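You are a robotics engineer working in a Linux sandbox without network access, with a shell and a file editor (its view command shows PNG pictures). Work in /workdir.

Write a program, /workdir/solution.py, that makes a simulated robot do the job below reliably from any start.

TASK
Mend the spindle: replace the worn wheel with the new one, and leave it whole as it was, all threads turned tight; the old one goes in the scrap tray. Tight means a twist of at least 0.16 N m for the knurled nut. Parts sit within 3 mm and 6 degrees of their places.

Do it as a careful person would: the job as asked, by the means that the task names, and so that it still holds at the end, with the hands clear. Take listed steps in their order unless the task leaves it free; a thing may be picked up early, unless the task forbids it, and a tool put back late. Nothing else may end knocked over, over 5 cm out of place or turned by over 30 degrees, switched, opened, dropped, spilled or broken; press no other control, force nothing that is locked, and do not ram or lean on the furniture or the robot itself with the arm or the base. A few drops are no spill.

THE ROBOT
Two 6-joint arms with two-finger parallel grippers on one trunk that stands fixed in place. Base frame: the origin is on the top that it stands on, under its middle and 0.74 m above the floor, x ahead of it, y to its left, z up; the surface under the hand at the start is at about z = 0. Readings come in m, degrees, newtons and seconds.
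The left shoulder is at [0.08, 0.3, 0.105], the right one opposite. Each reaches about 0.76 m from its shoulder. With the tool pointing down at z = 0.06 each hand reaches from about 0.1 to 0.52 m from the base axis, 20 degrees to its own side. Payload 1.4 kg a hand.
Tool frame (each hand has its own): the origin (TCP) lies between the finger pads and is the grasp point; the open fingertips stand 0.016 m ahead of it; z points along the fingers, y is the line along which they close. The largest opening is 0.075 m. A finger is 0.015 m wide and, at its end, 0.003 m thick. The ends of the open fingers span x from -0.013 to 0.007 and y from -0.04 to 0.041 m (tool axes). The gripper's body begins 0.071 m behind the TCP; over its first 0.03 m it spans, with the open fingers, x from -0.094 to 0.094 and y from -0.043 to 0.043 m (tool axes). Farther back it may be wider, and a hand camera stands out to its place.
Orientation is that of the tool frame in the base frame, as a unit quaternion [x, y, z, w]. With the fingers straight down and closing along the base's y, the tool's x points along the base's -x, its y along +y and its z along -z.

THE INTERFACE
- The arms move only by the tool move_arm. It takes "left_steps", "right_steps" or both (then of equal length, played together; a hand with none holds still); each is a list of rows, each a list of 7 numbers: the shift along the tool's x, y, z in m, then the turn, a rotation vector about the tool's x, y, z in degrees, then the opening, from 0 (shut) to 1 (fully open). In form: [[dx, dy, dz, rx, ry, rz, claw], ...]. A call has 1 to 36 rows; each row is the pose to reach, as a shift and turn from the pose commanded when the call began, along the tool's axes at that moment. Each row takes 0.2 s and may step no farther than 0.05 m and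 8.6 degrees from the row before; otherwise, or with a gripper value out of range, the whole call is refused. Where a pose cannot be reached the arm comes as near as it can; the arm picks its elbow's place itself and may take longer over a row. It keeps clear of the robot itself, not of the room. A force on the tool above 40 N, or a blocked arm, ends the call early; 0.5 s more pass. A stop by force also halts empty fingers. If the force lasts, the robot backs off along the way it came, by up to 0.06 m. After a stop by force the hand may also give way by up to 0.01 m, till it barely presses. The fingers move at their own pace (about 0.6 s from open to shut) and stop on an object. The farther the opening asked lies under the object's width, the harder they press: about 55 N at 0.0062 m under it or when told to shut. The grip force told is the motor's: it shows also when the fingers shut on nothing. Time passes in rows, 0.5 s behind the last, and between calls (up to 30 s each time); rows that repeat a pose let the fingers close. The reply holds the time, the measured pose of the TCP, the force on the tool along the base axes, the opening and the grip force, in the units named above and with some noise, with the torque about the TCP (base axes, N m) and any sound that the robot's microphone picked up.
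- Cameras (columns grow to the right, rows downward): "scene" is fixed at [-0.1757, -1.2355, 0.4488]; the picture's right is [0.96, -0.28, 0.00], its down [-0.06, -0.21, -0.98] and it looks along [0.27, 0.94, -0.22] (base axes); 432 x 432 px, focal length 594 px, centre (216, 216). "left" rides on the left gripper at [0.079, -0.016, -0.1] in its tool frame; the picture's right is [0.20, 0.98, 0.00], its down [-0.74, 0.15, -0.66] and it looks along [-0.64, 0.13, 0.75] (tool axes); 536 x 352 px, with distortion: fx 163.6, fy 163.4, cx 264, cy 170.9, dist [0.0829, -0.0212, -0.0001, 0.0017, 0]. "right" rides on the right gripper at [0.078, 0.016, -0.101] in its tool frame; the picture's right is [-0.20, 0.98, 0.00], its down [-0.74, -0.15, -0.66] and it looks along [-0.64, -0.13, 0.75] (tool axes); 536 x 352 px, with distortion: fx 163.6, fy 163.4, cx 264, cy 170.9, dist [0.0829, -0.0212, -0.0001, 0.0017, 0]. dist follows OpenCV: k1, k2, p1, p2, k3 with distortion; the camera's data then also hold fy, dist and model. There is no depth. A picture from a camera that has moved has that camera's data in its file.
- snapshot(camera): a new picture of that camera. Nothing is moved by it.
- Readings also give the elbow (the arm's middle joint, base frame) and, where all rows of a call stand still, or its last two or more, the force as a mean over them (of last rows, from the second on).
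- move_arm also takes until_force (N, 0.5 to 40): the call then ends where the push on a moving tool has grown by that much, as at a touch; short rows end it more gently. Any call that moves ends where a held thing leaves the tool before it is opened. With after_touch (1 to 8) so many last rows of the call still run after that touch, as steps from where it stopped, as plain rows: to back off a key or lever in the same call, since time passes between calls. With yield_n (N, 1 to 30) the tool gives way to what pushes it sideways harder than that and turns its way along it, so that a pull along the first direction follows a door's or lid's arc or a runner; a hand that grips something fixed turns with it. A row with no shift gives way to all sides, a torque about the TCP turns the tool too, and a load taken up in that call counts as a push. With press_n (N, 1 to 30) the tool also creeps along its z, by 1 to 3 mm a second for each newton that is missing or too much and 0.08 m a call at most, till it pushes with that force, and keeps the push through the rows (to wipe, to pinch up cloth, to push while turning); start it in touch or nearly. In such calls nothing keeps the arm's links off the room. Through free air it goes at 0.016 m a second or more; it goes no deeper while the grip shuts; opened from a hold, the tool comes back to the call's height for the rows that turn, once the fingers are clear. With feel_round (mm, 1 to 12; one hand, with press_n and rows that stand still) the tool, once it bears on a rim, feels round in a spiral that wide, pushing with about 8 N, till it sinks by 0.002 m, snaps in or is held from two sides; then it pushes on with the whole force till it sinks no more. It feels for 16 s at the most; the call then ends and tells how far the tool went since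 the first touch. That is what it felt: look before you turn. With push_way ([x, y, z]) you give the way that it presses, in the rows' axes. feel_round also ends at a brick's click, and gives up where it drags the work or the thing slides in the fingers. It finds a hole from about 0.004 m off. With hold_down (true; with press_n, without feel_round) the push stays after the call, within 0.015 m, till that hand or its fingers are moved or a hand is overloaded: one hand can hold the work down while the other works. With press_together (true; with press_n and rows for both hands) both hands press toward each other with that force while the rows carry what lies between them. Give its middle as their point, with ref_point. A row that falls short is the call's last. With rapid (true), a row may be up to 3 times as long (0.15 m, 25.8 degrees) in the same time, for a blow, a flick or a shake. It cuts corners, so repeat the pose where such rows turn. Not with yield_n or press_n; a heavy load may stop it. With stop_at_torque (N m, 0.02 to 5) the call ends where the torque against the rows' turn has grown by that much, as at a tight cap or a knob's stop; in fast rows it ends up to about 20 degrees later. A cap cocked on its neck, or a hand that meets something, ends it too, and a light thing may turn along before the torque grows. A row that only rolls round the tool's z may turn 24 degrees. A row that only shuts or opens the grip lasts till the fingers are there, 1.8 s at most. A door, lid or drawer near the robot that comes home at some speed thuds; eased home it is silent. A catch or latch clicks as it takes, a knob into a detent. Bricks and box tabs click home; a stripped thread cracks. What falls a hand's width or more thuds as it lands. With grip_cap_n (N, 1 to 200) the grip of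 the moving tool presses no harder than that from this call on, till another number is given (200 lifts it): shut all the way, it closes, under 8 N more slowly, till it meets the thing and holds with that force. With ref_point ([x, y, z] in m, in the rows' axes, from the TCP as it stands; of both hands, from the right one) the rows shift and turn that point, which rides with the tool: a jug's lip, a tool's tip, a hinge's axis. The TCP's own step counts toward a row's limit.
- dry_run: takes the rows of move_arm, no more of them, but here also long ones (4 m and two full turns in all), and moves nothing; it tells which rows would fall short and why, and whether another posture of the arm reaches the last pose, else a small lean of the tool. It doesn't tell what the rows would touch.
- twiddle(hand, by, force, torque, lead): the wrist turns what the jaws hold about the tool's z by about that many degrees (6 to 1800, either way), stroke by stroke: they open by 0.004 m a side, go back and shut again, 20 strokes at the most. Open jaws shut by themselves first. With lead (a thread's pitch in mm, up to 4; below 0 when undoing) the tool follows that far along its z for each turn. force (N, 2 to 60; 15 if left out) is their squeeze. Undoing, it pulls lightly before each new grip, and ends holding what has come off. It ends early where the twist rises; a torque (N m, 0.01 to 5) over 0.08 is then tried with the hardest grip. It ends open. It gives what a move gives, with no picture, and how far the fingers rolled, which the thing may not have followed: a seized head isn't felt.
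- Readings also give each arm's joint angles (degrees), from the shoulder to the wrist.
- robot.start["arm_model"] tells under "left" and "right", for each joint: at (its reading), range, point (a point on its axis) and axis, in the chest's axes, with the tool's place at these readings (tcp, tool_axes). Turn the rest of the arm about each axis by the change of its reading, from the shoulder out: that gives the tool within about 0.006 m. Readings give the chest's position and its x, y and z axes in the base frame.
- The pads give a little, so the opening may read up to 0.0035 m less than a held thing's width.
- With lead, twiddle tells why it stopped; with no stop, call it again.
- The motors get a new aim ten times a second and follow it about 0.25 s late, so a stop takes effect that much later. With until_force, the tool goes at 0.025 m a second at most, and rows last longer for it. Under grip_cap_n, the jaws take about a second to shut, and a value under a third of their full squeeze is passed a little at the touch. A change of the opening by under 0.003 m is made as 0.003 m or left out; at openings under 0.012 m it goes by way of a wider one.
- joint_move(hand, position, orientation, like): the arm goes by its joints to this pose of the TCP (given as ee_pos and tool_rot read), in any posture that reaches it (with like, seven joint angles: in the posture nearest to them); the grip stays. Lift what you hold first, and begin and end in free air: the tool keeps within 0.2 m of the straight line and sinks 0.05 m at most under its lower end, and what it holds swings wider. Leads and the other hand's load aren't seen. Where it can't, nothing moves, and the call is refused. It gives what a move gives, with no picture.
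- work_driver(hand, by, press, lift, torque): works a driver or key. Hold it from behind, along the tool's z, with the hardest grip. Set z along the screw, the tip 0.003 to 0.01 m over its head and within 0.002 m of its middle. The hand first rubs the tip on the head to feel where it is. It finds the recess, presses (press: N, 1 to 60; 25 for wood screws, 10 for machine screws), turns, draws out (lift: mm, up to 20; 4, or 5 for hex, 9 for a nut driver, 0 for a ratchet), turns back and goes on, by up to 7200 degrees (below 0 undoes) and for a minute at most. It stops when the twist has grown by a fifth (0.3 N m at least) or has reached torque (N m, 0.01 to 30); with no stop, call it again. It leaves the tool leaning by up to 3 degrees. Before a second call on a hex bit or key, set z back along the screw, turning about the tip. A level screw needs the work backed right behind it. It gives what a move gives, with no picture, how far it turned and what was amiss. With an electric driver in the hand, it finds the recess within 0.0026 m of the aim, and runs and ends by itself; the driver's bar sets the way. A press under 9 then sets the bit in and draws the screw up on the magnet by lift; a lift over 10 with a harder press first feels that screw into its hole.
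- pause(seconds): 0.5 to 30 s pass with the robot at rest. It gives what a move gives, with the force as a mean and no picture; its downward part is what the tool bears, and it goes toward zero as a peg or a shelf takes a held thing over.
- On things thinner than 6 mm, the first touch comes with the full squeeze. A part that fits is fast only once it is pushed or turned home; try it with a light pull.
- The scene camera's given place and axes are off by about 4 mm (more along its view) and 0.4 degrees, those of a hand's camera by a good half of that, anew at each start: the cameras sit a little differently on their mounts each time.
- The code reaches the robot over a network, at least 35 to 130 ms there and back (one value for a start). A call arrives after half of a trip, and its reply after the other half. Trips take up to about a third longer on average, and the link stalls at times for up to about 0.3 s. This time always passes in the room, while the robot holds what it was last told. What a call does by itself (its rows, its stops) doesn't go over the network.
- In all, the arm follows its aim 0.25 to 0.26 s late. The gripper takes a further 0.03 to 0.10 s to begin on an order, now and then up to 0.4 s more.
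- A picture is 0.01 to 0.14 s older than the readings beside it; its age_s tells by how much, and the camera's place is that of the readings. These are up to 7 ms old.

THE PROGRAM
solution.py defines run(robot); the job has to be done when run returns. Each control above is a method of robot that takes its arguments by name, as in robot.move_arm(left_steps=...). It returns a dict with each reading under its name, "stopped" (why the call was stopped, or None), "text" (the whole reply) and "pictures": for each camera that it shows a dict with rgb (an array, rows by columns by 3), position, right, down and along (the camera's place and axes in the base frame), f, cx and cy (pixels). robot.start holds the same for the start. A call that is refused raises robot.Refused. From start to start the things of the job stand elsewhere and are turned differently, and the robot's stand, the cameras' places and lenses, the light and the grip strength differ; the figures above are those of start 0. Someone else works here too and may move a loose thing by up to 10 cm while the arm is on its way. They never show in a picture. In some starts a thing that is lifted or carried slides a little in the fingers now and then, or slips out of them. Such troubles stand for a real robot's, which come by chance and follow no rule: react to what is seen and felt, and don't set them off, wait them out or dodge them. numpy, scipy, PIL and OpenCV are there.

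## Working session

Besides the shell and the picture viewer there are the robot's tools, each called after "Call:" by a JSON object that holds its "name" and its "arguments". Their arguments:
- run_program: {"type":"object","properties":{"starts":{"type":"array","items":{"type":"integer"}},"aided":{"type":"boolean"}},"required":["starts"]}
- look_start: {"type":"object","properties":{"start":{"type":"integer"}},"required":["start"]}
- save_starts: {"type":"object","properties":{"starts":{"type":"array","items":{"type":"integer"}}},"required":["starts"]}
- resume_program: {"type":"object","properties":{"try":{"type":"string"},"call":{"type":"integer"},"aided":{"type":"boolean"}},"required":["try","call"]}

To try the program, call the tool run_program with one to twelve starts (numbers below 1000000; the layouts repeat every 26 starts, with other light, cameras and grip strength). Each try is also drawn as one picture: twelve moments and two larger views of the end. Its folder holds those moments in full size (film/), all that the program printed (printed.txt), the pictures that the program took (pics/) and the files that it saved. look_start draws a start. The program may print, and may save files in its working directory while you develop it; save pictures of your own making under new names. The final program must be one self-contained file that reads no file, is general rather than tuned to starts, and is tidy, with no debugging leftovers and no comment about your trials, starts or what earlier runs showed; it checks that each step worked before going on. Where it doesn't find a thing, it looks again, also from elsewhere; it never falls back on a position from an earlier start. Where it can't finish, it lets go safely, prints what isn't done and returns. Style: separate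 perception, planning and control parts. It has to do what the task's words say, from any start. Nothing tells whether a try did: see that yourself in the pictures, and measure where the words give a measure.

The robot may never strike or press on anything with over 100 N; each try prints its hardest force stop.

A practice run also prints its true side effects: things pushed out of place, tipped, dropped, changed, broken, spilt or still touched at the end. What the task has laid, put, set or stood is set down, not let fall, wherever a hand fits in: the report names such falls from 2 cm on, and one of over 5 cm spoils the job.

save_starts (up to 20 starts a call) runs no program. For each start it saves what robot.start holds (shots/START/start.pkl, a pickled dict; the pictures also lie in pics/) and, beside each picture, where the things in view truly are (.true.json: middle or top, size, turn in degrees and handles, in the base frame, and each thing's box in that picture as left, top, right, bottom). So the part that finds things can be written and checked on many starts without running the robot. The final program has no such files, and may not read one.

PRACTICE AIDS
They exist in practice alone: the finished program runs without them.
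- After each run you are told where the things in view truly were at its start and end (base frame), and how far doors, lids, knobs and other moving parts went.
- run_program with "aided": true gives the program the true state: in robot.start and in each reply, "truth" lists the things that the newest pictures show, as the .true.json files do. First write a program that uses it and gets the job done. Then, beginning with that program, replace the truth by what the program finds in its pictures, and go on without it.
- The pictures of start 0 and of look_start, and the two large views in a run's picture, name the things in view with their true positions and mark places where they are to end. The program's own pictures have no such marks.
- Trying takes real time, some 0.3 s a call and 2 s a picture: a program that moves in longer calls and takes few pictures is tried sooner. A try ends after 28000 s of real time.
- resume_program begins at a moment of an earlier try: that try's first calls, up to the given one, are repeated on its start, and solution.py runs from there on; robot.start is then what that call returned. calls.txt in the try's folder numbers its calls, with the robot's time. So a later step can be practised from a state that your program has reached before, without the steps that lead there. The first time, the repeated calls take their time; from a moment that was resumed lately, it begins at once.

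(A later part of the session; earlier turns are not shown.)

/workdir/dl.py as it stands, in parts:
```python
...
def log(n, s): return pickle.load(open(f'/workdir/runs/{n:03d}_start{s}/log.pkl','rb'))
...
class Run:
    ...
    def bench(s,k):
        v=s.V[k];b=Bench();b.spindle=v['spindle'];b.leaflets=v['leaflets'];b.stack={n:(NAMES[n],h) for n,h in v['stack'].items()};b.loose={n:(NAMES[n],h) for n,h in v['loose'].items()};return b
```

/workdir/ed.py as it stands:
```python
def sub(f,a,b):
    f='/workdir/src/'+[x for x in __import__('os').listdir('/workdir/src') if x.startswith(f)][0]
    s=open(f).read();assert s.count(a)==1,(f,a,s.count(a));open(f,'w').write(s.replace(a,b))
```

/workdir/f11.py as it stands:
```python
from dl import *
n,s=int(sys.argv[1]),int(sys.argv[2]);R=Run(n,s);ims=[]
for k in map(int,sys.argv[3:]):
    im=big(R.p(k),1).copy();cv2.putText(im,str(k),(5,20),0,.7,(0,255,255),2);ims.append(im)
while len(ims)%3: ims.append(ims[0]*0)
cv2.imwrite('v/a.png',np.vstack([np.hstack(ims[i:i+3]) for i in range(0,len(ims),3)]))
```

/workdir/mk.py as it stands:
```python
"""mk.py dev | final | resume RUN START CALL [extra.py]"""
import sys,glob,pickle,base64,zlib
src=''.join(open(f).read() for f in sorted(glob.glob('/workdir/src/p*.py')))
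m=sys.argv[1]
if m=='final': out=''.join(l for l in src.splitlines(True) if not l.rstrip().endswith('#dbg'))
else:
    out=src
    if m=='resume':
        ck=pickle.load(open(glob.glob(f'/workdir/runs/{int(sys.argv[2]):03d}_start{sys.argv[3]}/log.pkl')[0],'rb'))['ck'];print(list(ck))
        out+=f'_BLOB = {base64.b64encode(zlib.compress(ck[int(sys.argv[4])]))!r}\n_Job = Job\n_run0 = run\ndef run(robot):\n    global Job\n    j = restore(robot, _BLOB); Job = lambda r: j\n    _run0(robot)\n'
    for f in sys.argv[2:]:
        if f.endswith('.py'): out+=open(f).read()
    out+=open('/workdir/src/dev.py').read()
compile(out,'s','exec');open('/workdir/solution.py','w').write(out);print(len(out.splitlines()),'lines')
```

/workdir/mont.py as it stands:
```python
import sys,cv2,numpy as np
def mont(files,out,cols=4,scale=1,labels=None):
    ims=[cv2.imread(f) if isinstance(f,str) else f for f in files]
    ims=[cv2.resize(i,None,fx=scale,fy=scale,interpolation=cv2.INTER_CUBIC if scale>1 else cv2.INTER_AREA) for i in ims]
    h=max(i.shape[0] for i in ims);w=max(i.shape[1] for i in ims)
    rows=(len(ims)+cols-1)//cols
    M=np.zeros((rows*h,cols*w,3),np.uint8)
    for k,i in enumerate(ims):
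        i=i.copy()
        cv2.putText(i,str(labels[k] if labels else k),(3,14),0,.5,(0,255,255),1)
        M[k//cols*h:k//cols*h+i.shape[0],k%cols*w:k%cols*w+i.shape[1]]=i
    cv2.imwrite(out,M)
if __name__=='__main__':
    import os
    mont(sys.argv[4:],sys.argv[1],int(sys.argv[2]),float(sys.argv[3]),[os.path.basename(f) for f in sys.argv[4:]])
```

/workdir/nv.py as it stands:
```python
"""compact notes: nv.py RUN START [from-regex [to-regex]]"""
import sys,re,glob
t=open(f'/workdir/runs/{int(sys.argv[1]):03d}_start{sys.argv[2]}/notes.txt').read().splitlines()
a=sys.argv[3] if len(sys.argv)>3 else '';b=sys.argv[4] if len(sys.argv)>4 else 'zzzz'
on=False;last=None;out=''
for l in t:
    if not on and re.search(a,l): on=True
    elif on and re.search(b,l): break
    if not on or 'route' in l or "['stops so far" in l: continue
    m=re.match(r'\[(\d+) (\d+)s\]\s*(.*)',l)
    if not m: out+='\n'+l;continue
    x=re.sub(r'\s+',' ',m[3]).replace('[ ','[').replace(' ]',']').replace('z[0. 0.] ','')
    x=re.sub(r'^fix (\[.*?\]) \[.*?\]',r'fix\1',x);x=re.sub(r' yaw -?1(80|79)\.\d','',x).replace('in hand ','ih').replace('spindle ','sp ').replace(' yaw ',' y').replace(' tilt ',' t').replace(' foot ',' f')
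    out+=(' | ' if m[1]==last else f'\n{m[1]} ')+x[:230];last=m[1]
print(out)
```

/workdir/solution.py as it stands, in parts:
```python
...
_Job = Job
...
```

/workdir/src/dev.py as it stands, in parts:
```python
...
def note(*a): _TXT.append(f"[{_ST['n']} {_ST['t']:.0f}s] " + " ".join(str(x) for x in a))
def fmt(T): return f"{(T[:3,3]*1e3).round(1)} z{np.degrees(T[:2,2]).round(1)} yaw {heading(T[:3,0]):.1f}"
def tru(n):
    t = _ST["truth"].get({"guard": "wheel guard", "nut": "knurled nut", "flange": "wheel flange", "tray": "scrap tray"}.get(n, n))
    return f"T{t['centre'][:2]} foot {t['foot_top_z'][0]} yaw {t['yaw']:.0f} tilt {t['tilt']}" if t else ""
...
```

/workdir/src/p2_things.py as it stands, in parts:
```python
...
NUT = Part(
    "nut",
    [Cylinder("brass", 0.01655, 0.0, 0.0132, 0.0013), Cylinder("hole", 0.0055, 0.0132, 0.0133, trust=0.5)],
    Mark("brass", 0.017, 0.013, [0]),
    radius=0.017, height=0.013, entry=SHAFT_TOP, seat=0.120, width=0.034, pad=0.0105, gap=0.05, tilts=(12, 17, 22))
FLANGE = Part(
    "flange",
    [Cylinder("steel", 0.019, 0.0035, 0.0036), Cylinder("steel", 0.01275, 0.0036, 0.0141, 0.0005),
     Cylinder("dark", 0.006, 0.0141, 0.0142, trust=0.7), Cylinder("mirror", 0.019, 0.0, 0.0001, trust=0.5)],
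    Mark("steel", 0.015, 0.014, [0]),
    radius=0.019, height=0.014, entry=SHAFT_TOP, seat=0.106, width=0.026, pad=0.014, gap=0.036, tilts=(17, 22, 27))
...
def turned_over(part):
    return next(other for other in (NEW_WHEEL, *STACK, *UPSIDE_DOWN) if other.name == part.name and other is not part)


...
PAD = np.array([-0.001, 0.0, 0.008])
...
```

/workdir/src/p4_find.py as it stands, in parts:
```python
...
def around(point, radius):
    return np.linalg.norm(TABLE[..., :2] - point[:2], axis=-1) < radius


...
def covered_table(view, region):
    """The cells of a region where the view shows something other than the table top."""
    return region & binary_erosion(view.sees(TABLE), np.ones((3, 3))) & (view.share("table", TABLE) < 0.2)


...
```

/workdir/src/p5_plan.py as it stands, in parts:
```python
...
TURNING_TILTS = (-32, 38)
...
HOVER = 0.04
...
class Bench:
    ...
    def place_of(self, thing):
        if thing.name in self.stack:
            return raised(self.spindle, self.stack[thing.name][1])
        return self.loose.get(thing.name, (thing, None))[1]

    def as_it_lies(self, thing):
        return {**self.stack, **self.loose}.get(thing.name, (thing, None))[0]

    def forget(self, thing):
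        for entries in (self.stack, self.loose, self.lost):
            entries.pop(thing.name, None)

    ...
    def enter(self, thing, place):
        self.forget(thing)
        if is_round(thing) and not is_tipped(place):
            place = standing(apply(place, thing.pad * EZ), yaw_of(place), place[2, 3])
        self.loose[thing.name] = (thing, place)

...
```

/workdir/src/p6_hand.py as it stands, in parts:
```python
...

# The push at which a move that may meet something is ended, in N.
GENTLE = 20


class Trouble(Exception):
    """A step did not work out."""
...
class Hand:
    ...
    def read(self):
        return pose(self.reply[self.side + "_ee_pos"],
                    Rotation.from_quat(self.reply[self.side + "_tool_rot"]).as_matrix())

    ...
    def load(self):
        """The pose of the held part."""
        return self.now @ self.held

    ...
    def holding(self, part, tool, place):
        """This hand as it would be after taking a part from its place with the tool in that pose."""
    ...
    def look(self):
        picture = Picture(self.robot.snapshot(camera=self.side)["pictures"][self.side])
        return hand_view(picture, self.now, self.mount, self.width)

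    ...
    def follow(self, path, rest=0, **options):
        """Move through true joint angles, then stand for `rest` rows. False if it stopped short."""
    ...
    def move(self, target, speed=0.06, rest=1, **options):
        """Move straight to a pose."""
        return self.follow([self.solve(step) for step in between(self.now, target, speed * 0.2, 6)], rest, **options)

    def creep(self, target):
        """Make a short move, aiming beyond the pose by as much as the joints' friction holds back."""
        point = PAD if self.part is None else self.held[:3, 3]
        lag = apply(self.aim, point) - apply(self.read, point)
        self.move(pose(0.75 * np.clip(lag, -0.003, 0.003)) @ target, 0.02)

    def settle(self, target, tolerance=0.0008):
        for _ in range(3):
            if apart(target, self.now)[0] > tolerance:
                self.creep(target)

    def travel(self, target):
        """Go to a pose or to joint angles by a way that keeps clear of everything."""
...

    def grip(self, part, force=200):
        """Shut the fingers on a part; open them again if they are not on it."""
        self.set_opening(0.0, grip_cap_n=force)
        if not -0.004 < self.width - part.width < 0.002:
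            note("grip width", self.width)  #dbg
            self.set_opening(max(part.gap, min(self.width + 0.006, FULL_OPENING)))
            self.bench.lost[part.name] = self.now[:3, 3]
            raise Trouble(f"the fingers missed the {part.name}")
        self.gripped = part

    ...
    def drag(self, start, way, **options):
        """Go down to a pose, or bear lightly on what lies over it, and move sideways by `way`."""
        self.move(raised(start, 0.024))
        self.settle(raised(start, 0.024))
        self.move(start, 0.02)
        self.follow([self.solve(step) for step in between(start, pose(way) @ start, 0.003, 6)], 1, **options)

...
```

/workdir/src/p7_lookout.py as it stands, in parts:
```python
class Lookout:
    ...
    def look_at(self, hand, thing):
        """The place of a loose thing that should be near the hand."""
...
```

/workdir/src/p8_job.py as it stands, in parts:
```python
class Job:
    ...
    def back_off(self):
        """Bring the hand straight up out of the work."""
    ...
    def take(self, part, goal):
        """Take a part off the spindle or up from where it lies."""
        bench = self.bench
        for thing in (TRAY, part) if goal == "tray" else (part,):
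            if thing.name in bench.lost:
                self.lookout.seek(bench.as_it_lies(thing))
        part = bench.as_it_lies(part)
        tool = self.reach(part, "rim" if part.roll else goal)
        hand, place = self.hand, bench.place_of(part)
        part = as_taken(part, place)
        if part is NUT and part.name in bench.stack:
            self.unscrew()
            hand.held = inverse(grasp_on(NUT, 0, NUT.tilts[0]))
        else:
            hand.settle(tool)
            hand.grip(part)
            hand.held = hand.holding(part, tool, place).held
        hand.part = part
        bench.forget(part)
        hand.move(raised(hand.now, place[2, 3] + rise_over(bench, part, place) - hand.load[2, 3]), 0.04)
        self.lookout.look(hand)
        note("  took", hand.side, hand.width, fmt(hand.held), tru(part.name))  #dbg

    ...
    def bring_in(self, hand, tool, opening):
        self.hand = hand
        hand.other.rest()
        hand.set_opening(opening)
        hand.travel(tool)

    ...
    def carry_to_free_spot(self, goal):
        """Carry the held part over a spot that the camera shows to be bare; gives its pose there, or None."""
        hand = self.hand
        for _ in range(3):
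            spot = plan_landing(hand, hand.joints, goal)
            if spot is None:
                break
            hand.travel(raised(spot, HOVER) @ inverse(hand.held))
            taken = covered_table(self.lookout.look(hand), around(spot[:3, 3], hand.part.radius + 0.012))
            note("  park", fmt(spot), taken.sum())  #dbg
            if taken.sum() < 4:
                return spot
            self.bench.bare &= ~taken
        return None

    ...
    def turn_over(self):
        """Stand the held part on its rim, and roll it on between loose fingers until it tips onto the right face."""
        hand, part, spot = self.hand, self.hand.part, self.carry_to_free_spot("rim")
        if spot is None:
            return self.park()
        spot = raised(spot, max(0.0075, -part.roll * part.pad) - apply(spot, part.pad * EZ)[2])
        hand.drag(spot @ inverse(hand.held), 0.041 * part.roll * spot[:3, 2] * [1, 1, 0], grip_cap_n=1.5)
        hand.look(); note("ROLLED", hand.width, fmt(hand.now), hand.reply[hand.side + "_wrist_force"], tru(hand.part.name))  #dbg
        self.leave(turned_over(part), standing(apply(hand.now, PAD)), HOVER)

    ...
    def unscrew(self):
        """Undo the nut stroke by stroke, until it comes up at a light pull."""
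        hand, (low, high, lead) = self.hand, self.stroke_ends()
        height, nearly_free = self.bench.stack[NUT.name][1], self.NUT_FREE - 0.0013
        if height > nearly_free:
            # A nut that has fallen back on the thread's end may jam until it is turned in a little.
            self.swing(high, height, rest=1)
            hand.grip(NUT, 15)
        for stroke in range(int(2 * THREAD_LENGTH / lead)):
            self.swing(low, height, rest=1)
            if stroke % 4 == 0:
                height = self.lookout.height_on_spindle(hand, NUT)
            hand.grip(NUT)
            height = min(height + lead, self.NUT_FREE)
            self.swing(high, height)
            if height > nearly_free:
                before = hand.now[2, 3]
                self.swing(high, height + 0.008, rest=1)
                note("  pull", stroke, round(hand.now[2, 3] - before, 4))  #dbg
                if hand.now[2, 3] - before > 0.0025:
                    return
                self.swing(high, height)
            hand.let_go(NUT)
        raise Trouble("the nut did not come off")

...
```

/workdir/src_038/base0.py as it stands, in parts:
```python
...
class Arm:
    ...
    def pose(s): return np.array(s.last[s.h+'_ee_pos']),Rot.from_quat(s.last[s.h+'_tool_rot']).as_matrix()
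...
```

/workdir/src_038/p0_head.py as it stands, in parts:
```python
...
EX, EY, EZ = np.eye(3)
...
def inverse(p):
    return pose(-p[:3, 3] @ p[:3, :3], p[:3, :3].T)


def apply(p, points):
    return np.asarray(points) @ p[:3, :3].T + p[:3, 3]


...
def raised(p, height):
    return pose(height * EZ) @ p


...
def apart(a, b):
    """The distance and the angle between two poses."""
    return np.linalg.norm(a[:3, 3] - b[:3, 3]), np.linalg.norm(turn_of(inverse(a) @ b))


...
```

View /workdir/v/a.png

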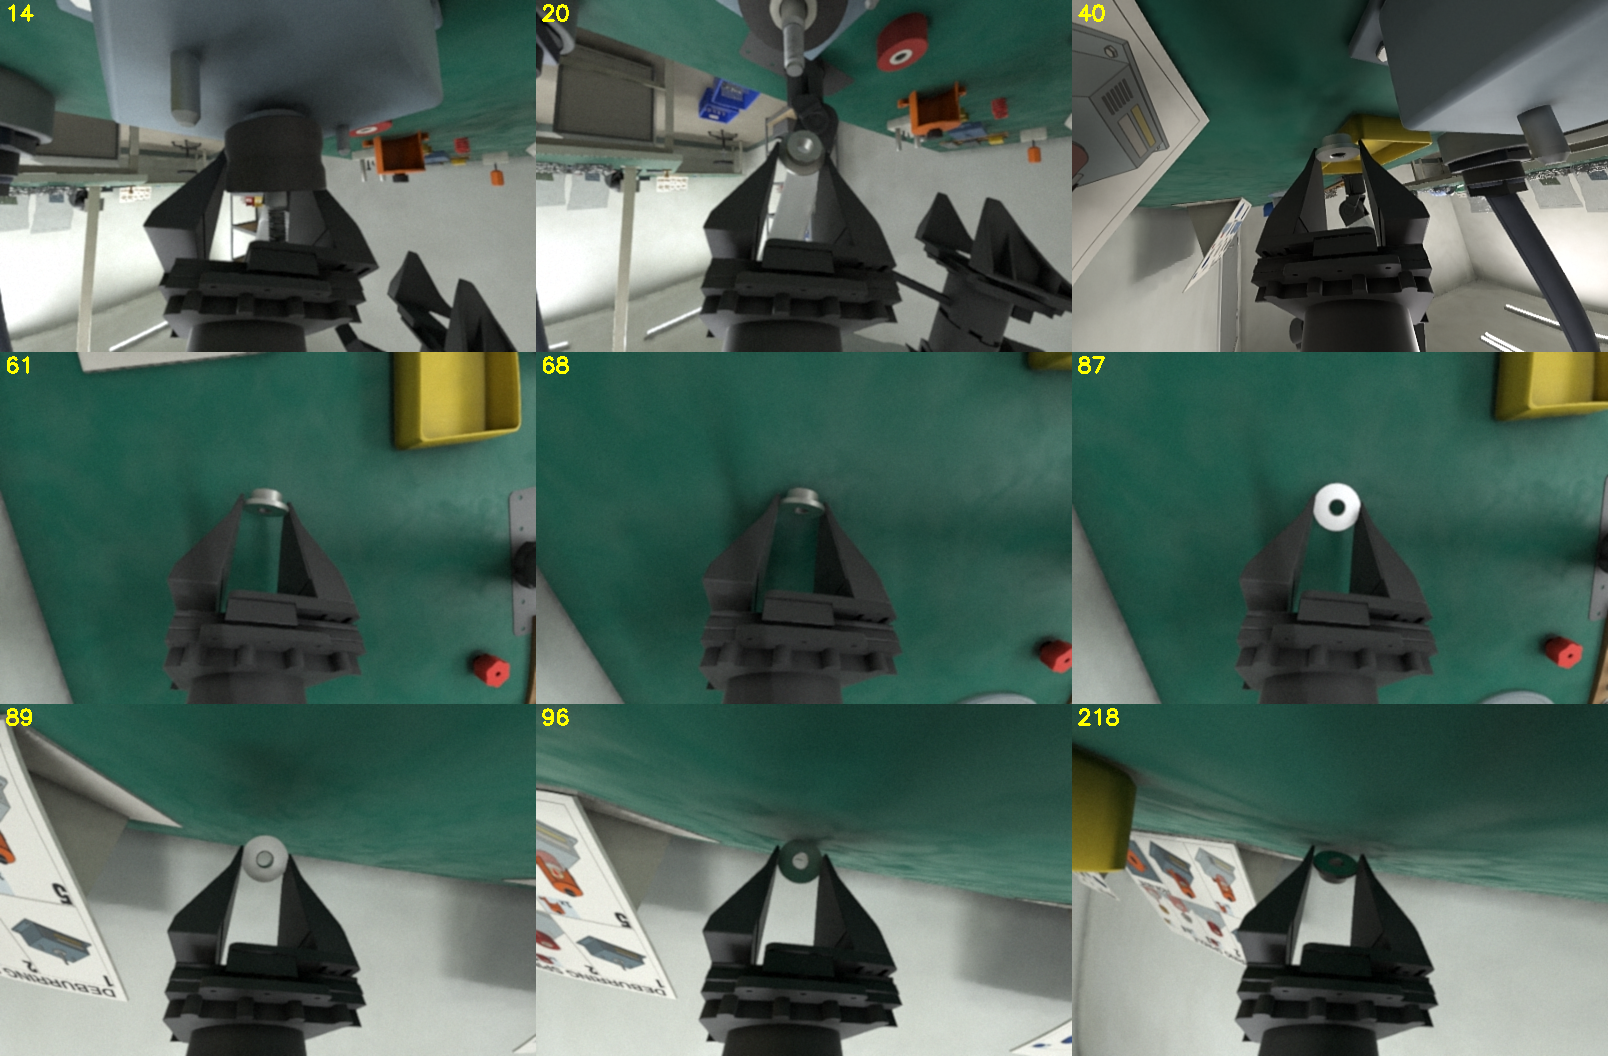

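```bash
cd /workdir && cat > /tmp/e.py <<'E'
import sys; sys.path.insert(0,'/workdir')
from ed import sub
sub('p8', '''        spot = raised(spot, max(0.0075, -part.roll * part.pad) - apply(spot, part.pad * EZ)[2])
        hand.drag(spot @ inverse(hand.held), 0.041 * part.roll * spot[:3, 2] * [1, 1, 0], grip_cap_n=1.5)
''','''        down = raised(hand.now, max(0.0075, -part.roll * part.pad) - apply(hand.now, PAD)[2])
        hand.drag(down, 0.041 * part.roll * spot[:3, 2] * [1, 1, 0], grip_cap_n=1.5)
''')
sub('p8', '''            hand.grip(part)
            hand.held = hand.holding''','''            hand.grip(part, LOOSE if part.roll else FIRM)
            hand.held = hand.holding''')
sub('p6', '''# The push at which a move that may meet something is ended, in N.
GENTLE = 20
''','''# The push at which a move that may meet something is ended, and three limits for the grip, in N.
GENTLE = 20
LOOSE, LIGHT, FIRM = 4, 15, 200
''')
sub('p6','def grip(self, part, force=200):','def grip(self, part, force=FIRM):')
s=open('/workdir/src/p8_job.py').read().replace('hand.grip(NUT, 15)','hand.grip(NUT, LIGHT)');open('/workdir/src/p8_job.py','w').write(s)
sub('p6','''        self.move(raised(start, 0.024))
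        self.settle(raised(start, 0.024))
        self.move(start, 0.02)
        self.follow(''','''        self.feel_way(raised(start, 0.024))
        self.settle(raised(start, 0.024))
        self.feel_way(start)
        self.follow(''')
sub('p6','''    def creep(self, target):
''','''    def feel_way(self, target):
        """Move slowly to a pose, unless something is in the way."""
        if not self.move(target, until_force=GENTLE):
            raise Trouble(f"the {self.side} hand met something")

    def creep(self, target):
''')
sub('p8','''            hand.travel(raised(spot, HOVER) @ inverse(hand.held))
            taken = covered_table(self.lookout.look(hand), around(spot[:3, 3], hand.part.radius + 0.012))
            note("  park", fmt(spot), taken.sum())  #dbg
            if taken.sum() < 4:
                return spot
''','''            hand.travel(raised(spot, HOVER) @ inverse(hand.held))
            taken = covered_table(self.lookout.look(hand), around(spot[:3, 3], hand.part.radius + 0.012))
            note("  park", fmt(spot), taken.sum(), apart(spot, hand.load)[1])  #dbg
            if taken.sum() < 4 and (goal == "rim" or apart(spot, hand.load)[1] < 12):
                return spot
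''')
E
python3 /tmp/e.py
cat > x_flip.py <<'E'
def _one(s):
    r = s.hand.robot.pause(seconds=0.5)
    def safe(f, *a):
        try: f(*a)
        except Trouble as t: note("TR", t); s.back_off()
    def spoil():
        P = FLANGE._replace(roll=1)
        s.bench.enter(P, s.bench.place_of(FLANGE))
        h, tool = _bg(s.hands, s.bench, P, "rim", TURNING_TILTS, 0.4); pl = s.bench.place_of(FLANGE)
        s.bench.enter(FLANGE, pl)
        s.bring_in(h, raised(tool, .04), P.gap); m = (s.lookout.look_at(h, FLANGE) - pl)[:3, 3]; h.settle(raised(pose(m) @ tool, .035)); h.feel_way(pose(m) @ tool); h.settle(pose(m) @ tool); h.grip(P, 4)
        h.held = h.holding(P, tool, pl).held; h.part = P; s.bench.forget(FLANGE); h.move(raised(h.now, .04))
        s.turn_over()
    def once():
        s.take(FLANGE, "table")
        (s.turn_over if s.hand.part.roll else s.park)()
    _bg = best_grasp
    for t in (38, -32, 38, -32, 38, -32):
        globals()["best_grasp"] = lambda hands, bench, part, goal, tilts, least: _bg(hands, bench, part, goal, (t,) if goal == "rim" else tilts, least)
        if not s.bench.as_it_lies(FLANGE).roll:
            note("TEST make flange UD"); safe(spoil)
            if s.hand.part is None and not s.bench.as_it_lies(FLANGE).roll and s.bench.place_of(FLANGE) is not None and "t0" not in tru("flange").replace("tilt ", "t"): s.bench.enter(turned_over(FLANGE), s.bench.place_of(FLANGE))
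        note("TEST right it", t)
        safe(once)
_Job.mend = _one
E
cat src/dev.py | cut -c1-420; python3 - <<'E'
import pickle
print(list(pickle.load(open('/workdir/runs/046_start178/log.pkl','rb'))['ck']))
E
grep -n "" runs/046_start178/calls.txt | sed -n '1,3p;220,224p;294,297p'
```

```text
import pickle as _pk, time as _tm, traceback as _tb
np.set_printoptions(precision=4, suppress=True, linewidth=200, legacy="1.25")
_LOG, _TXT, _FITS, _ST = [], [], [], {"n": 0, "t": 0, "truth": {}}
def note(*a): _TXT.append(f"[{_ST['n']} {_ST['t']:.0f}s] " + " ".join(str(x) for x in a))
def fmt(T): return f"{(T[:3,3]*1e3).round(1)} z{np.degrees(T[:2,2]).round(1)} yaw {heading(T[:3,0]):.1f}"
def tru(n):
    t = _ST["truth"].get({"guard": "wheel guard", "nut": "knurled nut", "flange": "wheel flange", "tray": "scrap tray"}.get(n, n))
    return f"T{t['centre'][:2]} foot {t['foot_top_z'][0]} yaw {t['yaw']:.0f} tilt {t['tilt']}" if t else ""
_CK = {}
def checkpoint(j):
    b = j.bench
    _CK[_ST["n"]] = _pk.dumps(dict(start={k: v for k, v in j.hand.robot.start.items() if k not in ("pictures", "truth")}, todo=len(j.to_do), hand=j.hand.side, spindle=b.spindle, leaflets=b.leaflets, bare=b.bare, lost=b.lost, ud=[k for k, v in {**b.stack, **b.loose}.items() if getattr(v[0], "roll", 0)], stack={k: v[1] for k, v in b.stack.items()}, loose={k: v[1] for k, v in b.loose.items()},
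        hands=[dict({k: v for k, v in h.__dict__.items() if k not in ("robot", "bench", "told", "arm", "other", "part", "gripped", "reply")}, base=h.arm.base, part=h.part and h.part.name, reply={k: v for k, v in h.reply.items() if k not in ("pictures", "truth")}) for h in j.hands]))
def restore(robot, blob):
    import base64, zlib
    d = _pk.loads(zlib.decompress(base64.b64decode(blob))); N = {t.name: t for t in (*STACK, NEW_WHEEL, TRAY)}
    N.update({k: turned_over(N[k]) for k in d.get("ud", [])})
    pic = dict(rgb=np.zeros((4, 4, 3)), f=1, cx=0, cy=0, right=EX, down=EY, along=EZ, position=EX)
    robot.start = dict(d["start"], pictures=dict(left=pic, right=pic)); j = Job(robot); b = j.bench
    b.spindle, b.leaflets, b.bare = d["spindle"], d["leaflets"], d["bare"]; b.stack = {k: (N[k], v) for k, v in d["stack"].items()}; b.loose = {k: (N[k], v) for k, v in d["loose"].items()}
    b.lost = d.get("lost", {})
    for h, s in zip(j.hands, d["hands"]):
        h.arm.base = s.pop("base"); h.__dict__.update(s); h.gripped = h.part = N.get(s["part"])
        if h.side == d["hand"]: j.hand = h
    j.to_do = j.to_do[len(j.to_do) - d["todo"]:]; j.lookout.survey = lambda: None
    return j
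_STD = {h+k for h in ('left_','right_') for k in ('ee_pos','tool_rot','wrist_force','wrist_torque','width','gripper_force','joint angles','elbow','mean force')} | {'text','clock','truth','pictures','chest position','chest axes','stopped','taken','stops so far',"left joints allow a turn about the tool's z of","right joints allow a turn about the tool's z of"}
class _Rec:
    def __init__(s, r):
        s._r = r; s.start = r.start; s.Refused = r.Refused; s._see(r.start); _LOG.append(dict(n=0, name="start", kw={}, r=r.start))
    def _see(s, r):
        for t in r.get("truth", []): _ST["truth"][t["name"]] = t
        for c, p in r.get("pictures", {}).items(): p["id"] = (_ST["n"], c)
    def __getattr__(s, name):
        def call(**kw):
            r = getattr(s._r, name)(**kw); _ST["n"] += 1; _ST["t"] = r.get("clock", _ST["t"]); s._see(r)
            _LOG.append(dict(n=_ST["n"], name=name, kw=kw, r=r))
            ex = [l for l in r["text"].split("\n") if l.split(":")[0] not in _STD]
            if ex: note("EXTRA", ex)
            return r
        return call
_pi = Picture.__init__
def _pinit(s, d): _pi(s, d); s.id = d.get("id")
Picture.__init__ = _pinit
_VIEWS = []
_hl = Hand.look
def _hlook(h):
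    v = _hl(h); b = h.bench
    _VIEWS.append(dict(id=v.picture.id, camera=v.camera, mount=h.mount, width=h.width, part=h.part and h.part.name, held=h.held, spindle=b.spindle, leaflets=b.leaflets, stack={k: x[1] for k, x in b.stack.items()}, loose={k: x[1] for k, x in b.loose.items()}))
    return v
Hand.look = _hlook
_run = run
def run(robot):
    t0 = _tm.time()
    try: _run(_Rec(robot))
    except Exception:
        note(_tb.format_exc()); print(_tb.format_exc()[-400:])
    finally:
        note("real", round(_tm.time() - t0))
        open("notes.txt", "w").write("\n".join(_TXT) + "\n"); _pk.dump(dict(log=_LOG, views=_VIEWS, ck=_CK), open("log.pkl", "wb"))
[3, 23, 43, 71, 74, 100, 132, 135, 163, 193, 221, 244]
1:1 1.8 s move_arm
2:2 3.5 s move_arm
3:3 6.1 s move_arm
220:220 438.4 s snapshot
221:221 448.0 s move_arm
222:222 449.1 s pause
223:223 449.8 s joint_move
224:224 450.6 s joint_move
294:294 599.0 s move_arm
295:295 599.1 s snapshot
296:296 602.0 s move_arm
297:297 606.5 s move_arm
```

```bash
cd /workdir && python3 mk.py resume 46 178 74 x_flip.py
```

```text
[3, 23, 43, 71, 74, 100, 132, 135, 163, 193, 221, 244]
2237 lines
```

Call:
{"name": "resume_program", "arguments": {"try": "046_start178", "call": 295, "aided": true}}

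```text
start 178: the program ran to its end; ended at 771 s after 56 calls; force stops 0; side effects: none; picture: runs/047_start178/film.png
truly, at the start (base frame, m): new wheel middle [0.183, -0.359, 0.016], turned -45.0 degrees; wheel flange middle [0.2, -0.17, 0.113], turned -90.0 degrees; wheel guard middle [0.2, -0.17, 0.117], turned -90.0 degrees; worn wheel middle [0.2, -0.17, 0.09], turned -90.0 degrees; scrap top [0.183, 0.056, 0.004], turned -91.0 degrees; leaflet middle [0.446, -0.204, 0.133], turned -90.0 degrees; scrap tray middle [0.183, 0.056, 0.015], turned -91.0 degrees; tumbler lid middle [0.22, 0.565, 0.011], turned -90.0 degrees
truly, at the end (base frame, m): new wheel middle [0.183, -0.359, 0.016], turned -45.0 degrees; wheel flange middle [0.277, 0.103, 0.007], turned -28.0 degrees; wheel guard middle [0.165, -0.572, 0.053], turned 151.0 degrees; knurled nut middle [0.343, -0.564, 0.007], turned -131.0 degrees; worn wheel middle [0.2, -0.17, 0.09], turned -91.0 degrees; scrap top [0.194, 0.042, 0.004], turned -97.0 degrees; guide pillar middle [0.099, -0.695, 0.053], turned -90.0 degrees; guide pillar middle [0.051, -0.695, 0.053], turned -90.0 degrees; die bush middle [0.18, -0.75, 0.011], turned -90.0 degrees; die spring middle [0.245, -0.765, 0.015], turned -90.0 degrees; punch middle [0.051, -0.74, 0.034], turned -90.0 degrees; white tool block middle [0.075, -0.77, 0.013], turned -90.0 degrees; leaflet middle [0.481, -0.108, 0.133], turned -84.0 degrees; scrap tray middle [0.194, 0.042, 0.015], turned -97.0 degrees
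Stopped: 'NoneType' object is not subscriptable.
Not done: flange to the table, worn wheel to the tray, new wheel to the spindle, flange to the spindle, nut to the spindle, guard to the spindle.
```

```bash
cd /workdir && python3 nv.py 47 178 | grep -v "resync" | grep -A1 "TEST\|ROLLED\|took\|TR\|EXTRA\|Error" | cut -c1-250
```

```text
1 TEST right it 38
4 find flange [] T[0.261, 0.113] f-0.009 y-8 t120 | look at flange [414.9 180.9 1.6] y0.0 [(0.0, 0), (0.0, 0)] T[0.261, 0.113] f-0.009 y-8 t120 | find flange [] T[0.261, 0.113] f-0.009 y-8 t120 | TR the flange does not lie as it did
5 TEST right it -32
7 find flange [] T[0.261, 0.113] f-0.009 y-8 t120 | find flange [] T[0.261, 0.113] f-0.009 y-8 t120
--
13 EXTRA ['the left forearm leant on something, up to 13 N']
14 look at flange [257.6 115.8 -5.1] y0.0 [(0.3, 23), (0.29, 38)] T[0.261, 0.113] f-0.009 y-8 t120 | find flange [] T[0.261, 0.113] f-0.009 y-8 t120 | TR the flange does not lie as it did | TEST right it 38
15 EXTRA ['the left forearm leant on something, up to 8 N']
16 find flange [('[258.7 115.6 1.8] y0.0', 0.73, 36, 'UD')] T[0.261, 0.113] f-0.009 y-8 t120
20 look at flange [274.6 117.1 1.6] y-0.0 [(0.43, 25), (0.54, 57)] T[0.261, 0.113] f-0.009 y-8 t120 | find flange [] T[0.261, 0.113] f-0.009 y-8 t120 | TR the flange does not lie as it did
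21 TEST right it -32
24 find flange [('[259.4 115. 1.5] y0.0', 0.78, 38, 'UD')] T[0.261, 0.113] f-0.009 y-8 t120
27 look at flange [260.1 116.1 -6.4] y0.0 [(0.34, 20), (0.26, 37)] T[0.261, 0.113] f-0.009 y-8 t120 | find flange [] T[0.261, 0.113] f-0.009 y-8 t120 | TR the flange does not lie as it did
28 TEST right it 38
30 find flange [('[248.8 122.3 24.5] z[38.8 -25.8] y-25.8', 0.82, 49, 'UD'), ('[258.9 115.3 2.] y0.0', 0.71, 38, 'UD')] T[0.261, 0.113] f-0.009 y-8 t120
--
52 EXTRA ['stopped in row 4 (left hand): the held thing left the tool; the commanded pose is now the measured one'] | STOP left stopped in row 4 (left hand): the held thing left the tool; the commanded pose is now the measured one 0.0116 0.3
55 TEST make flange UD
56 real 271
```

```bash
cd /workdir && cat > /tmp/t.py <<'E'
import sys; sys.path.insert(0,'/workdir')
from dl import *
for n in (46,47):
    L=log(n,178);last={}
    for e in L['log']:
        for t in e['r'].get('truth',[]):
            if t['name'] in('leaflet','scrap tray') and abs(t['centre'][1])<.4:
                v=(t['centre'],t['yaw'],t['tilt'])
                if last.get(t['name'])!=v: print(n,e['n'],t['name'],v);last[t['name']]=v
E
python3 /tmp/t.py; python3 f11.py 47 178 4 7 14 16 20 30; sed -n '238,296p' runs/047_start178/calls.txt | tr '\n' ';'
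```

```text
46 0 leaflet ([0.446, -0.204, 0.133], -90.0, 0)
46 0 scrap tray ([0.183, 0.056, 0.015], -91.0, 0)
46 21 scrap tray ([0.176, 0.056, 0.015], -93.0, 0)
47 0 scrap tray ([0.183, 0.056, 0.015], -91.0, 0)
47 0 leaflet ([0.477, -0.107, 0.133], -83.0, 0)
47 13 leaflet ([0.481, -0.108, 0.133], -84.0, 0)
47 39 scrap tray ([0.194, 0.041, 0.015], -98.0, 0)
47 52 scrap tray ([0.194, 0.042, 0.015], -97.0, 0)
238 487.3 s move_arm;239 488.8 s move_arm;240 492.0 s move_arm;241 492.0 s snapshot;242 500.9 s move_arm;243 501.9 s joint_move;244 502.7 s move_arm;245 505.5 s move_arm;246 505.5 s snapshot;247 511.7 s move_arm;248 512.7 s move_arm;249 519.0 s move_arm;250 519.0 s snapshot;251 520.6 s move_arm;252 521.8 s move_arm;253 522.9 s move_arm;254 525.1 s move_arm;255 525.2 s snapshot;256 526.6 s move_arm;257 527.8 s move_arm;258 528.9 s move_arm;259 529.9 s move_arm;260 531.9 s move_arm;261 531.9 s snapshot;262 541.2 s move_arm;263 542.9 s joint_move;264 543.9 s move_arm;265 546.7 s move_arm;266 546.8 s snapshot;267 552.7 s move_arm;268 553.6 s move_arm;269 560.1 s move_arm;270 560.2 s snapshot;271 565.8 s move_arm;272 566.9 s move_arm;273 569.1 s move_arm;274 569.1 s snapshot;275 574.1 s move_arm;276 575.0 s move_arm;277 576.0 s move_arm;278 577.2 s move_arm;279 579.1 s move_arm;280 579.2 s snapshot;281 587.4 s move_arm;282 587.5 s snapshot;283 589.2 s move_arm;284 590.4 s move_arm;285 591.4 s move_arm;286 592.5 s move_arm;287 594.5 s move_arm;288 598.1 s move_arm;289 598.1 s snapshot;290 599.3 s move_arm;291 600.8 s move_arm;292 600.9 s snapshot;293 603.7 s move_arm;294 607.9 s move_arm;295 608.0 s snapshot;296 609.0 s pause;
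```

View /workdir/runs/047_start178/film.png

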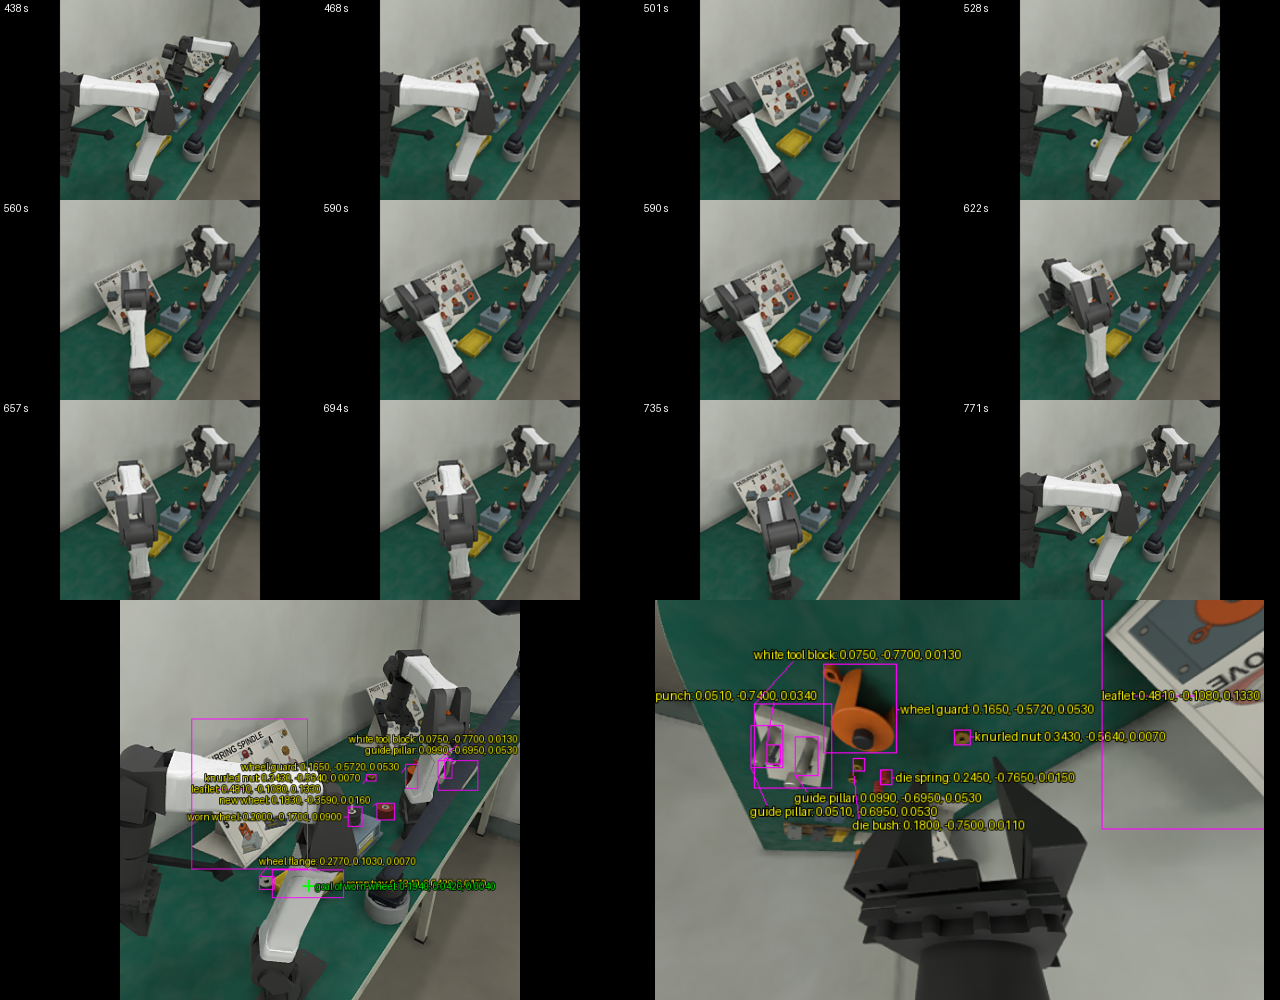

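```bash
cd /workdir && ls runs/047_start178/film runs/047_start178/pics | head -60 | tr '\n' ' '; cat runs/047_start178/printed.txt; ls runs/047_start178; cat > /tmp/t.py <<'E'
import sys; sys.path.insert(0,'/workdir')
from dl import *
L=log(46,178)
for e in L['log']:
    if e['n'] in (48,52,58,60,73): print(e['n'],e['r']['left_ee_pos'],e['r']['left_joint angles'])
L=log(47,178)
for e in L['log'][:3]:
    print(e['n'],e['r'].get('left_ee_pos'),e['r'].get('left_joint angles'),e['r'].get('right_ee_pos'),e['r'].get('right_joint angles'))
E
python3 /tmp/t.py; grep -l "leant\|struck\|bumped" runs/*/notes.txt
```

```text
runs/047_start178/film: 00_438s.png 01_468s.png 02_501s.png 03_528s.png 04_560s.png 05_590s.png 06_590s.png 07_622s.png 08_657s.png 09_694s.png 10_735s.png 11_771s.png  runs/047_start178/pics: 340_left.json 340_left.png 344_left.json 344_left.png 348_left.json 348_left.png 350_left.json 350_left.png 352_left.json 352_left.png 355_left.json 355_left.png 358_left.json 358_left.png 362_right.json 362_right.png 366_left.json 366_left.png 370_left.json 370_left.png 373_left.json 373_left.png 376_left.json 376_left.png 385_left.json 385_left.png 388_left.json 388_left.png 391_left.json 391_left.png Stopped: 'NoneType' object is not subscriptable.
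Not done: flange to the table, worn wheel to the tray, new wheel to the spindle, flange to the spindle, nut to the spindle, guard to the spindle.
calls.txt
film
film.png
log.pkl
notes.txt
pics
printed.txt
solution.py
48 [0.2755, -0.034, 0.0577] [48.1, 24.7, 0.0, 91.3, 57.7, 54.1, -76.9]
52 [0.274, -0.036, 0.0229] [48.4, 26.6, 0.0, 96.8, 49.8, 53.9, -76.7]
58 [0.2739, -0.0368, 0.0531] [48.5, 25.9, 0.0, 90.7, 57.8, 53.9, -77.0]
60 [0.4029, 0.1664, 0.0661] [1.4, 33.3, 0.0, 88.2, 71.7, 57.0, 69.1]
73 [0.4094, 0.1849, 0.0685] [18.2, 15.6, 0.0, 99.2, 47.9, 90.3, 1.3]
0 [0.4068, 0.1834, 0.0652] [18.6, 15.3, 0.0, 100.3, 47.1, 90.4, 1.4] [0.2177, -0.448, 0.237] [-45.7, -18.1, 0.0, 93.9, 80.7, 86.8, 0.3]
1 [0.4067, 0.1834, 0.0652] [18.6, 15.3, 0.0, 100.3, 47.1, 90.4, 1.4] [0.2177, -0.448, 0.237] [-45.7, -18.1, 0.0, 93.9, 80.7, 86.8, 0.3]
2 [0.4068, 0.1836, 0.0652] [18.6, 15.3, 0.0, 100.3, 47.1, 90.6, 1.5] [0.2177, -0.448, 0.237] [-45.7, -18.1, 0.0, 93.9, 80.7, 86.8, 0.3]
runs/047_start178/notes.txt
```

```bash
cd /workdir && ls runs/046_start178/film; python3 - <<'E'
import cv2,numpy as np,glob
f=['runs/047_start178/film/03_528s.png','runs/047_start178/film/04_560s.png','runs/047_start178/film/05_590s.png']
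ims=[cv2.imread(x) for x in f];print(ims[0].shape)
cv2.imwrite('v/a.png',np.hstack([cv2.resize(i,(560,560)) for i in ims]))
E
```

```text
00_438s.png
01_468s.png
02_499s.png
03_557s.png
04_589s.png
05_624s.png
06_657s.png
07_692s.png
08_729s.png
09_812s.png
10_856s.png
11_875s.png
(400, 640, 3)
```

View /workdir/v/a.png

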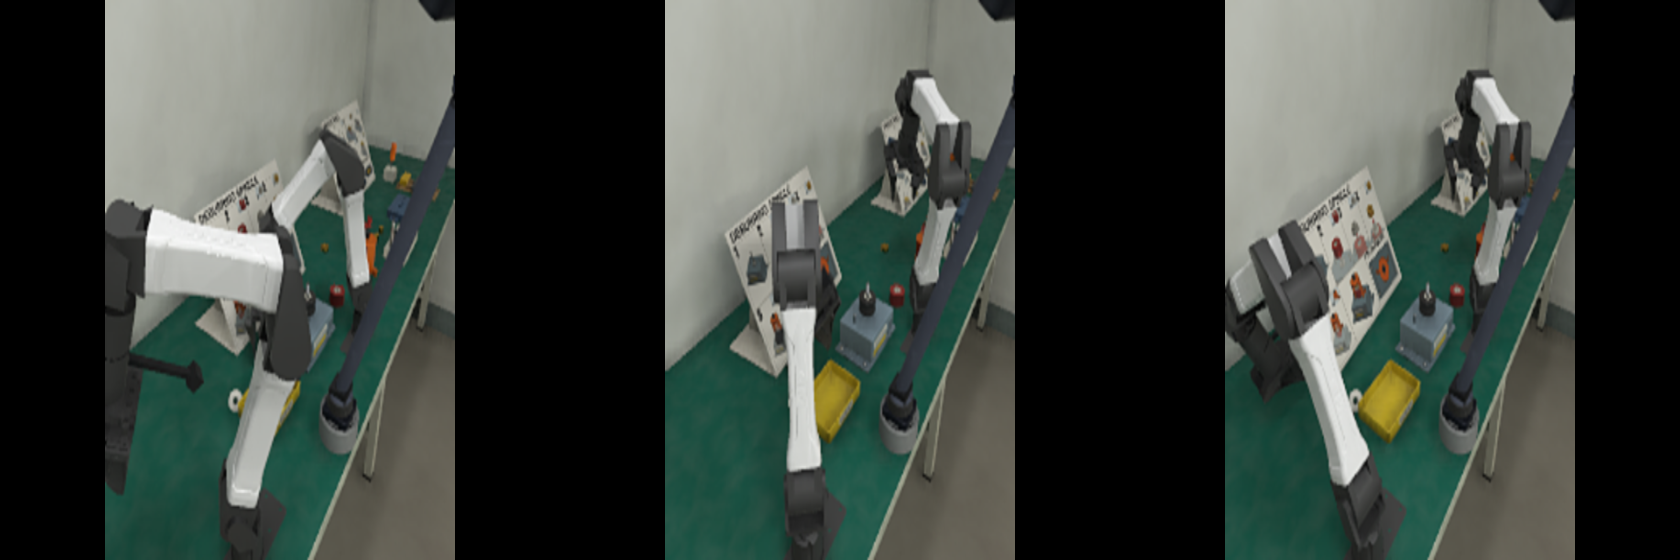

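```bash
cd /workdir && cat > /tmp/t.py <<'E'
import pickle,glob,numpy as np
for f in sorted(glob.glob('/workdir/runs/*/log.pkl')):
    run=f.split('/')[-2]
    if 'T[' not in open(f.replace('log.pkl','notes.txt')).read() if glob.glob(f.replace('log.pkl','notes.txt')) else True: continue
    try: L=pickle.load(open(f,'rb'))
    except Exception as e: continue
    if not isinstance(L,dict) or 'log' not in L: continue
    last={};st={};held={v['id'][0]:v['part'] for v in L.get('views',[]) if v.get('id')}
    for e in L['log']:
        st.update(e['r'])
        for t in e['r'].get('truth',[]):
            if t['name'] not in('leaflet','scrap tray','new wheel','knurled nut','wheel flange','wheel guard','worn wheel'): continue
            if t['name']=='leaflet' and abs(t['centre'][1])>.38: continue
            c=np.array(t['centre']);o=last.get(t['name'])
            if o is not None and .02<np.linalg.norm(c-o[0])<.2 and abs(c[2]-o[0][2])<.002 and t['foot_top_z'][0]<.005:
                print(run,o[2],e['n'],t['name'],(c-o[0]).round(3)[:2],round(np.linalg.norm(c-o[0]),3),round(t['yaw']-o[1]),[round(np.linalg.norm(np.array(st[h+'_ee_pos'])-o[0]),2) for h in('left','right')])
            last[t['name']]=(c,t['yaw'],e['n'])
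E
python3 /tmp/t.py
```

```text
011_start0 391 392 wheel guard [-0.031  0.056] 0.064 0 [np.float64(1.01), np.float64(0.1)]
011_start6 366 367 wheel guard [-0.059 -0.082] 0.101 12 [np.float64(0.09), np.float64(0.81)]
012_start10 226 227 wheel flange [0.078 0.039] 0.087 -5 [np.float64(0.06), np.float64(0.95)]
012_start14 203 204 new wheel [ 0.054 -0.066] 0.085 1 [np.float64(0.81), np.float64(0.05)]
012_start16 372 373 wheel guard [ 0.051 -0.028] 0.058 5 [np.float64(0.32), np.float64(0.09)]
012_start5 158 256 knurled nut [-0.045 -0.059] 0.074 17 [np.float64(0.91), np.float64(0.06)]
012_start7 249 250 wheel guard [-0.053 -0.023] 0.058 2 [np.float64(0.97), np.float64(0.33)]
012_start8 367 368 wheel guard [-0.011  0.06 ] 0.061 360 [np.float64(0.94), np.float64(0.1)]
013_start26 377 378 wheel guard [0.07  0.015] 0.072 8 [np.float64(1.03), np.float64(0.1)]
016_start47 78 79 new wheel [ 0.007 -0.02 ] 0.021 -4 [np.float64(0.7), np.float64(0.03)]
017_start47 70 71 knurled nut [-0.021  0.007] 0.022 -20 [np.float64(0.84), np.float64(0.03)]
023_start42 233 234 wheel flange [-0.055  0.017] 0.058 -1 [np.float64(0.63), np.float64(0.05)]
023_start55 365 366 wheel guard [ 0.004 -0.052] 0.052 9 [np.float64(0.99), np.float64(0.09)]
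023_start58 197 198 new wheel [0.075 0.024] 0.079 -4 [np.float64(0.63), np.float64(0.06)]
023_start60 383 384 wheel guard [ 0.048 -0.06 ] 0.077 -13 [np.float64(0.94), np.float64(0.1)]
027_start74 227 228 wheel flange [0.066 0.026] 0.071 356 [np.float64(0.95), np.float64(0.07)]
029_start80 200 201 new wheel [ 0.013 -0.09 ] 0.091 13 [np.float64(0.71), np.float64(0.05)]
029_start83 194 195 new wheel [-0.043 -0.068] 0.08 0 [np.float64(0.7), np.float64(0.05)]
029_start86 374 375 wheel guard [-0.06  -0.022] 0.064 -349 [np.float64(0.93), np.float64(0.1)]
030_start83 0 1 new wheel [-0.043 -0.068] 0.08 0 [np.float64(0.7), np.float64(0.05)]
031_start83 0 1 new wheel [-0.043 -0.068] 0.08 0 [np.float64(0.7), np.float64(0.05)]
031_start83 7 8 new wheel [-0.006  0.053] 0.053 2 [np.float64(0.76), np.float64(0.02)]
032_start96 285 286 new wheel [ 0.066 -0.071] 0.097 -2 [np.float64(0.65), np.float64(0.05)]
034_start95 72 73 knurled nut [-0.03   0.011] 0.032 4 [np.float64(0.86), np.float64(0.04)]
046_start178 66 67 wheel flange [0.009 0.028] 0.029 1 [np.float64(0.04), np.float64(0.68)]
046_start178 216 217 wheel flange [-0.036  0.02 ] 0.041 -32 [np.float64(0.05), np.float64(0.63)]
```

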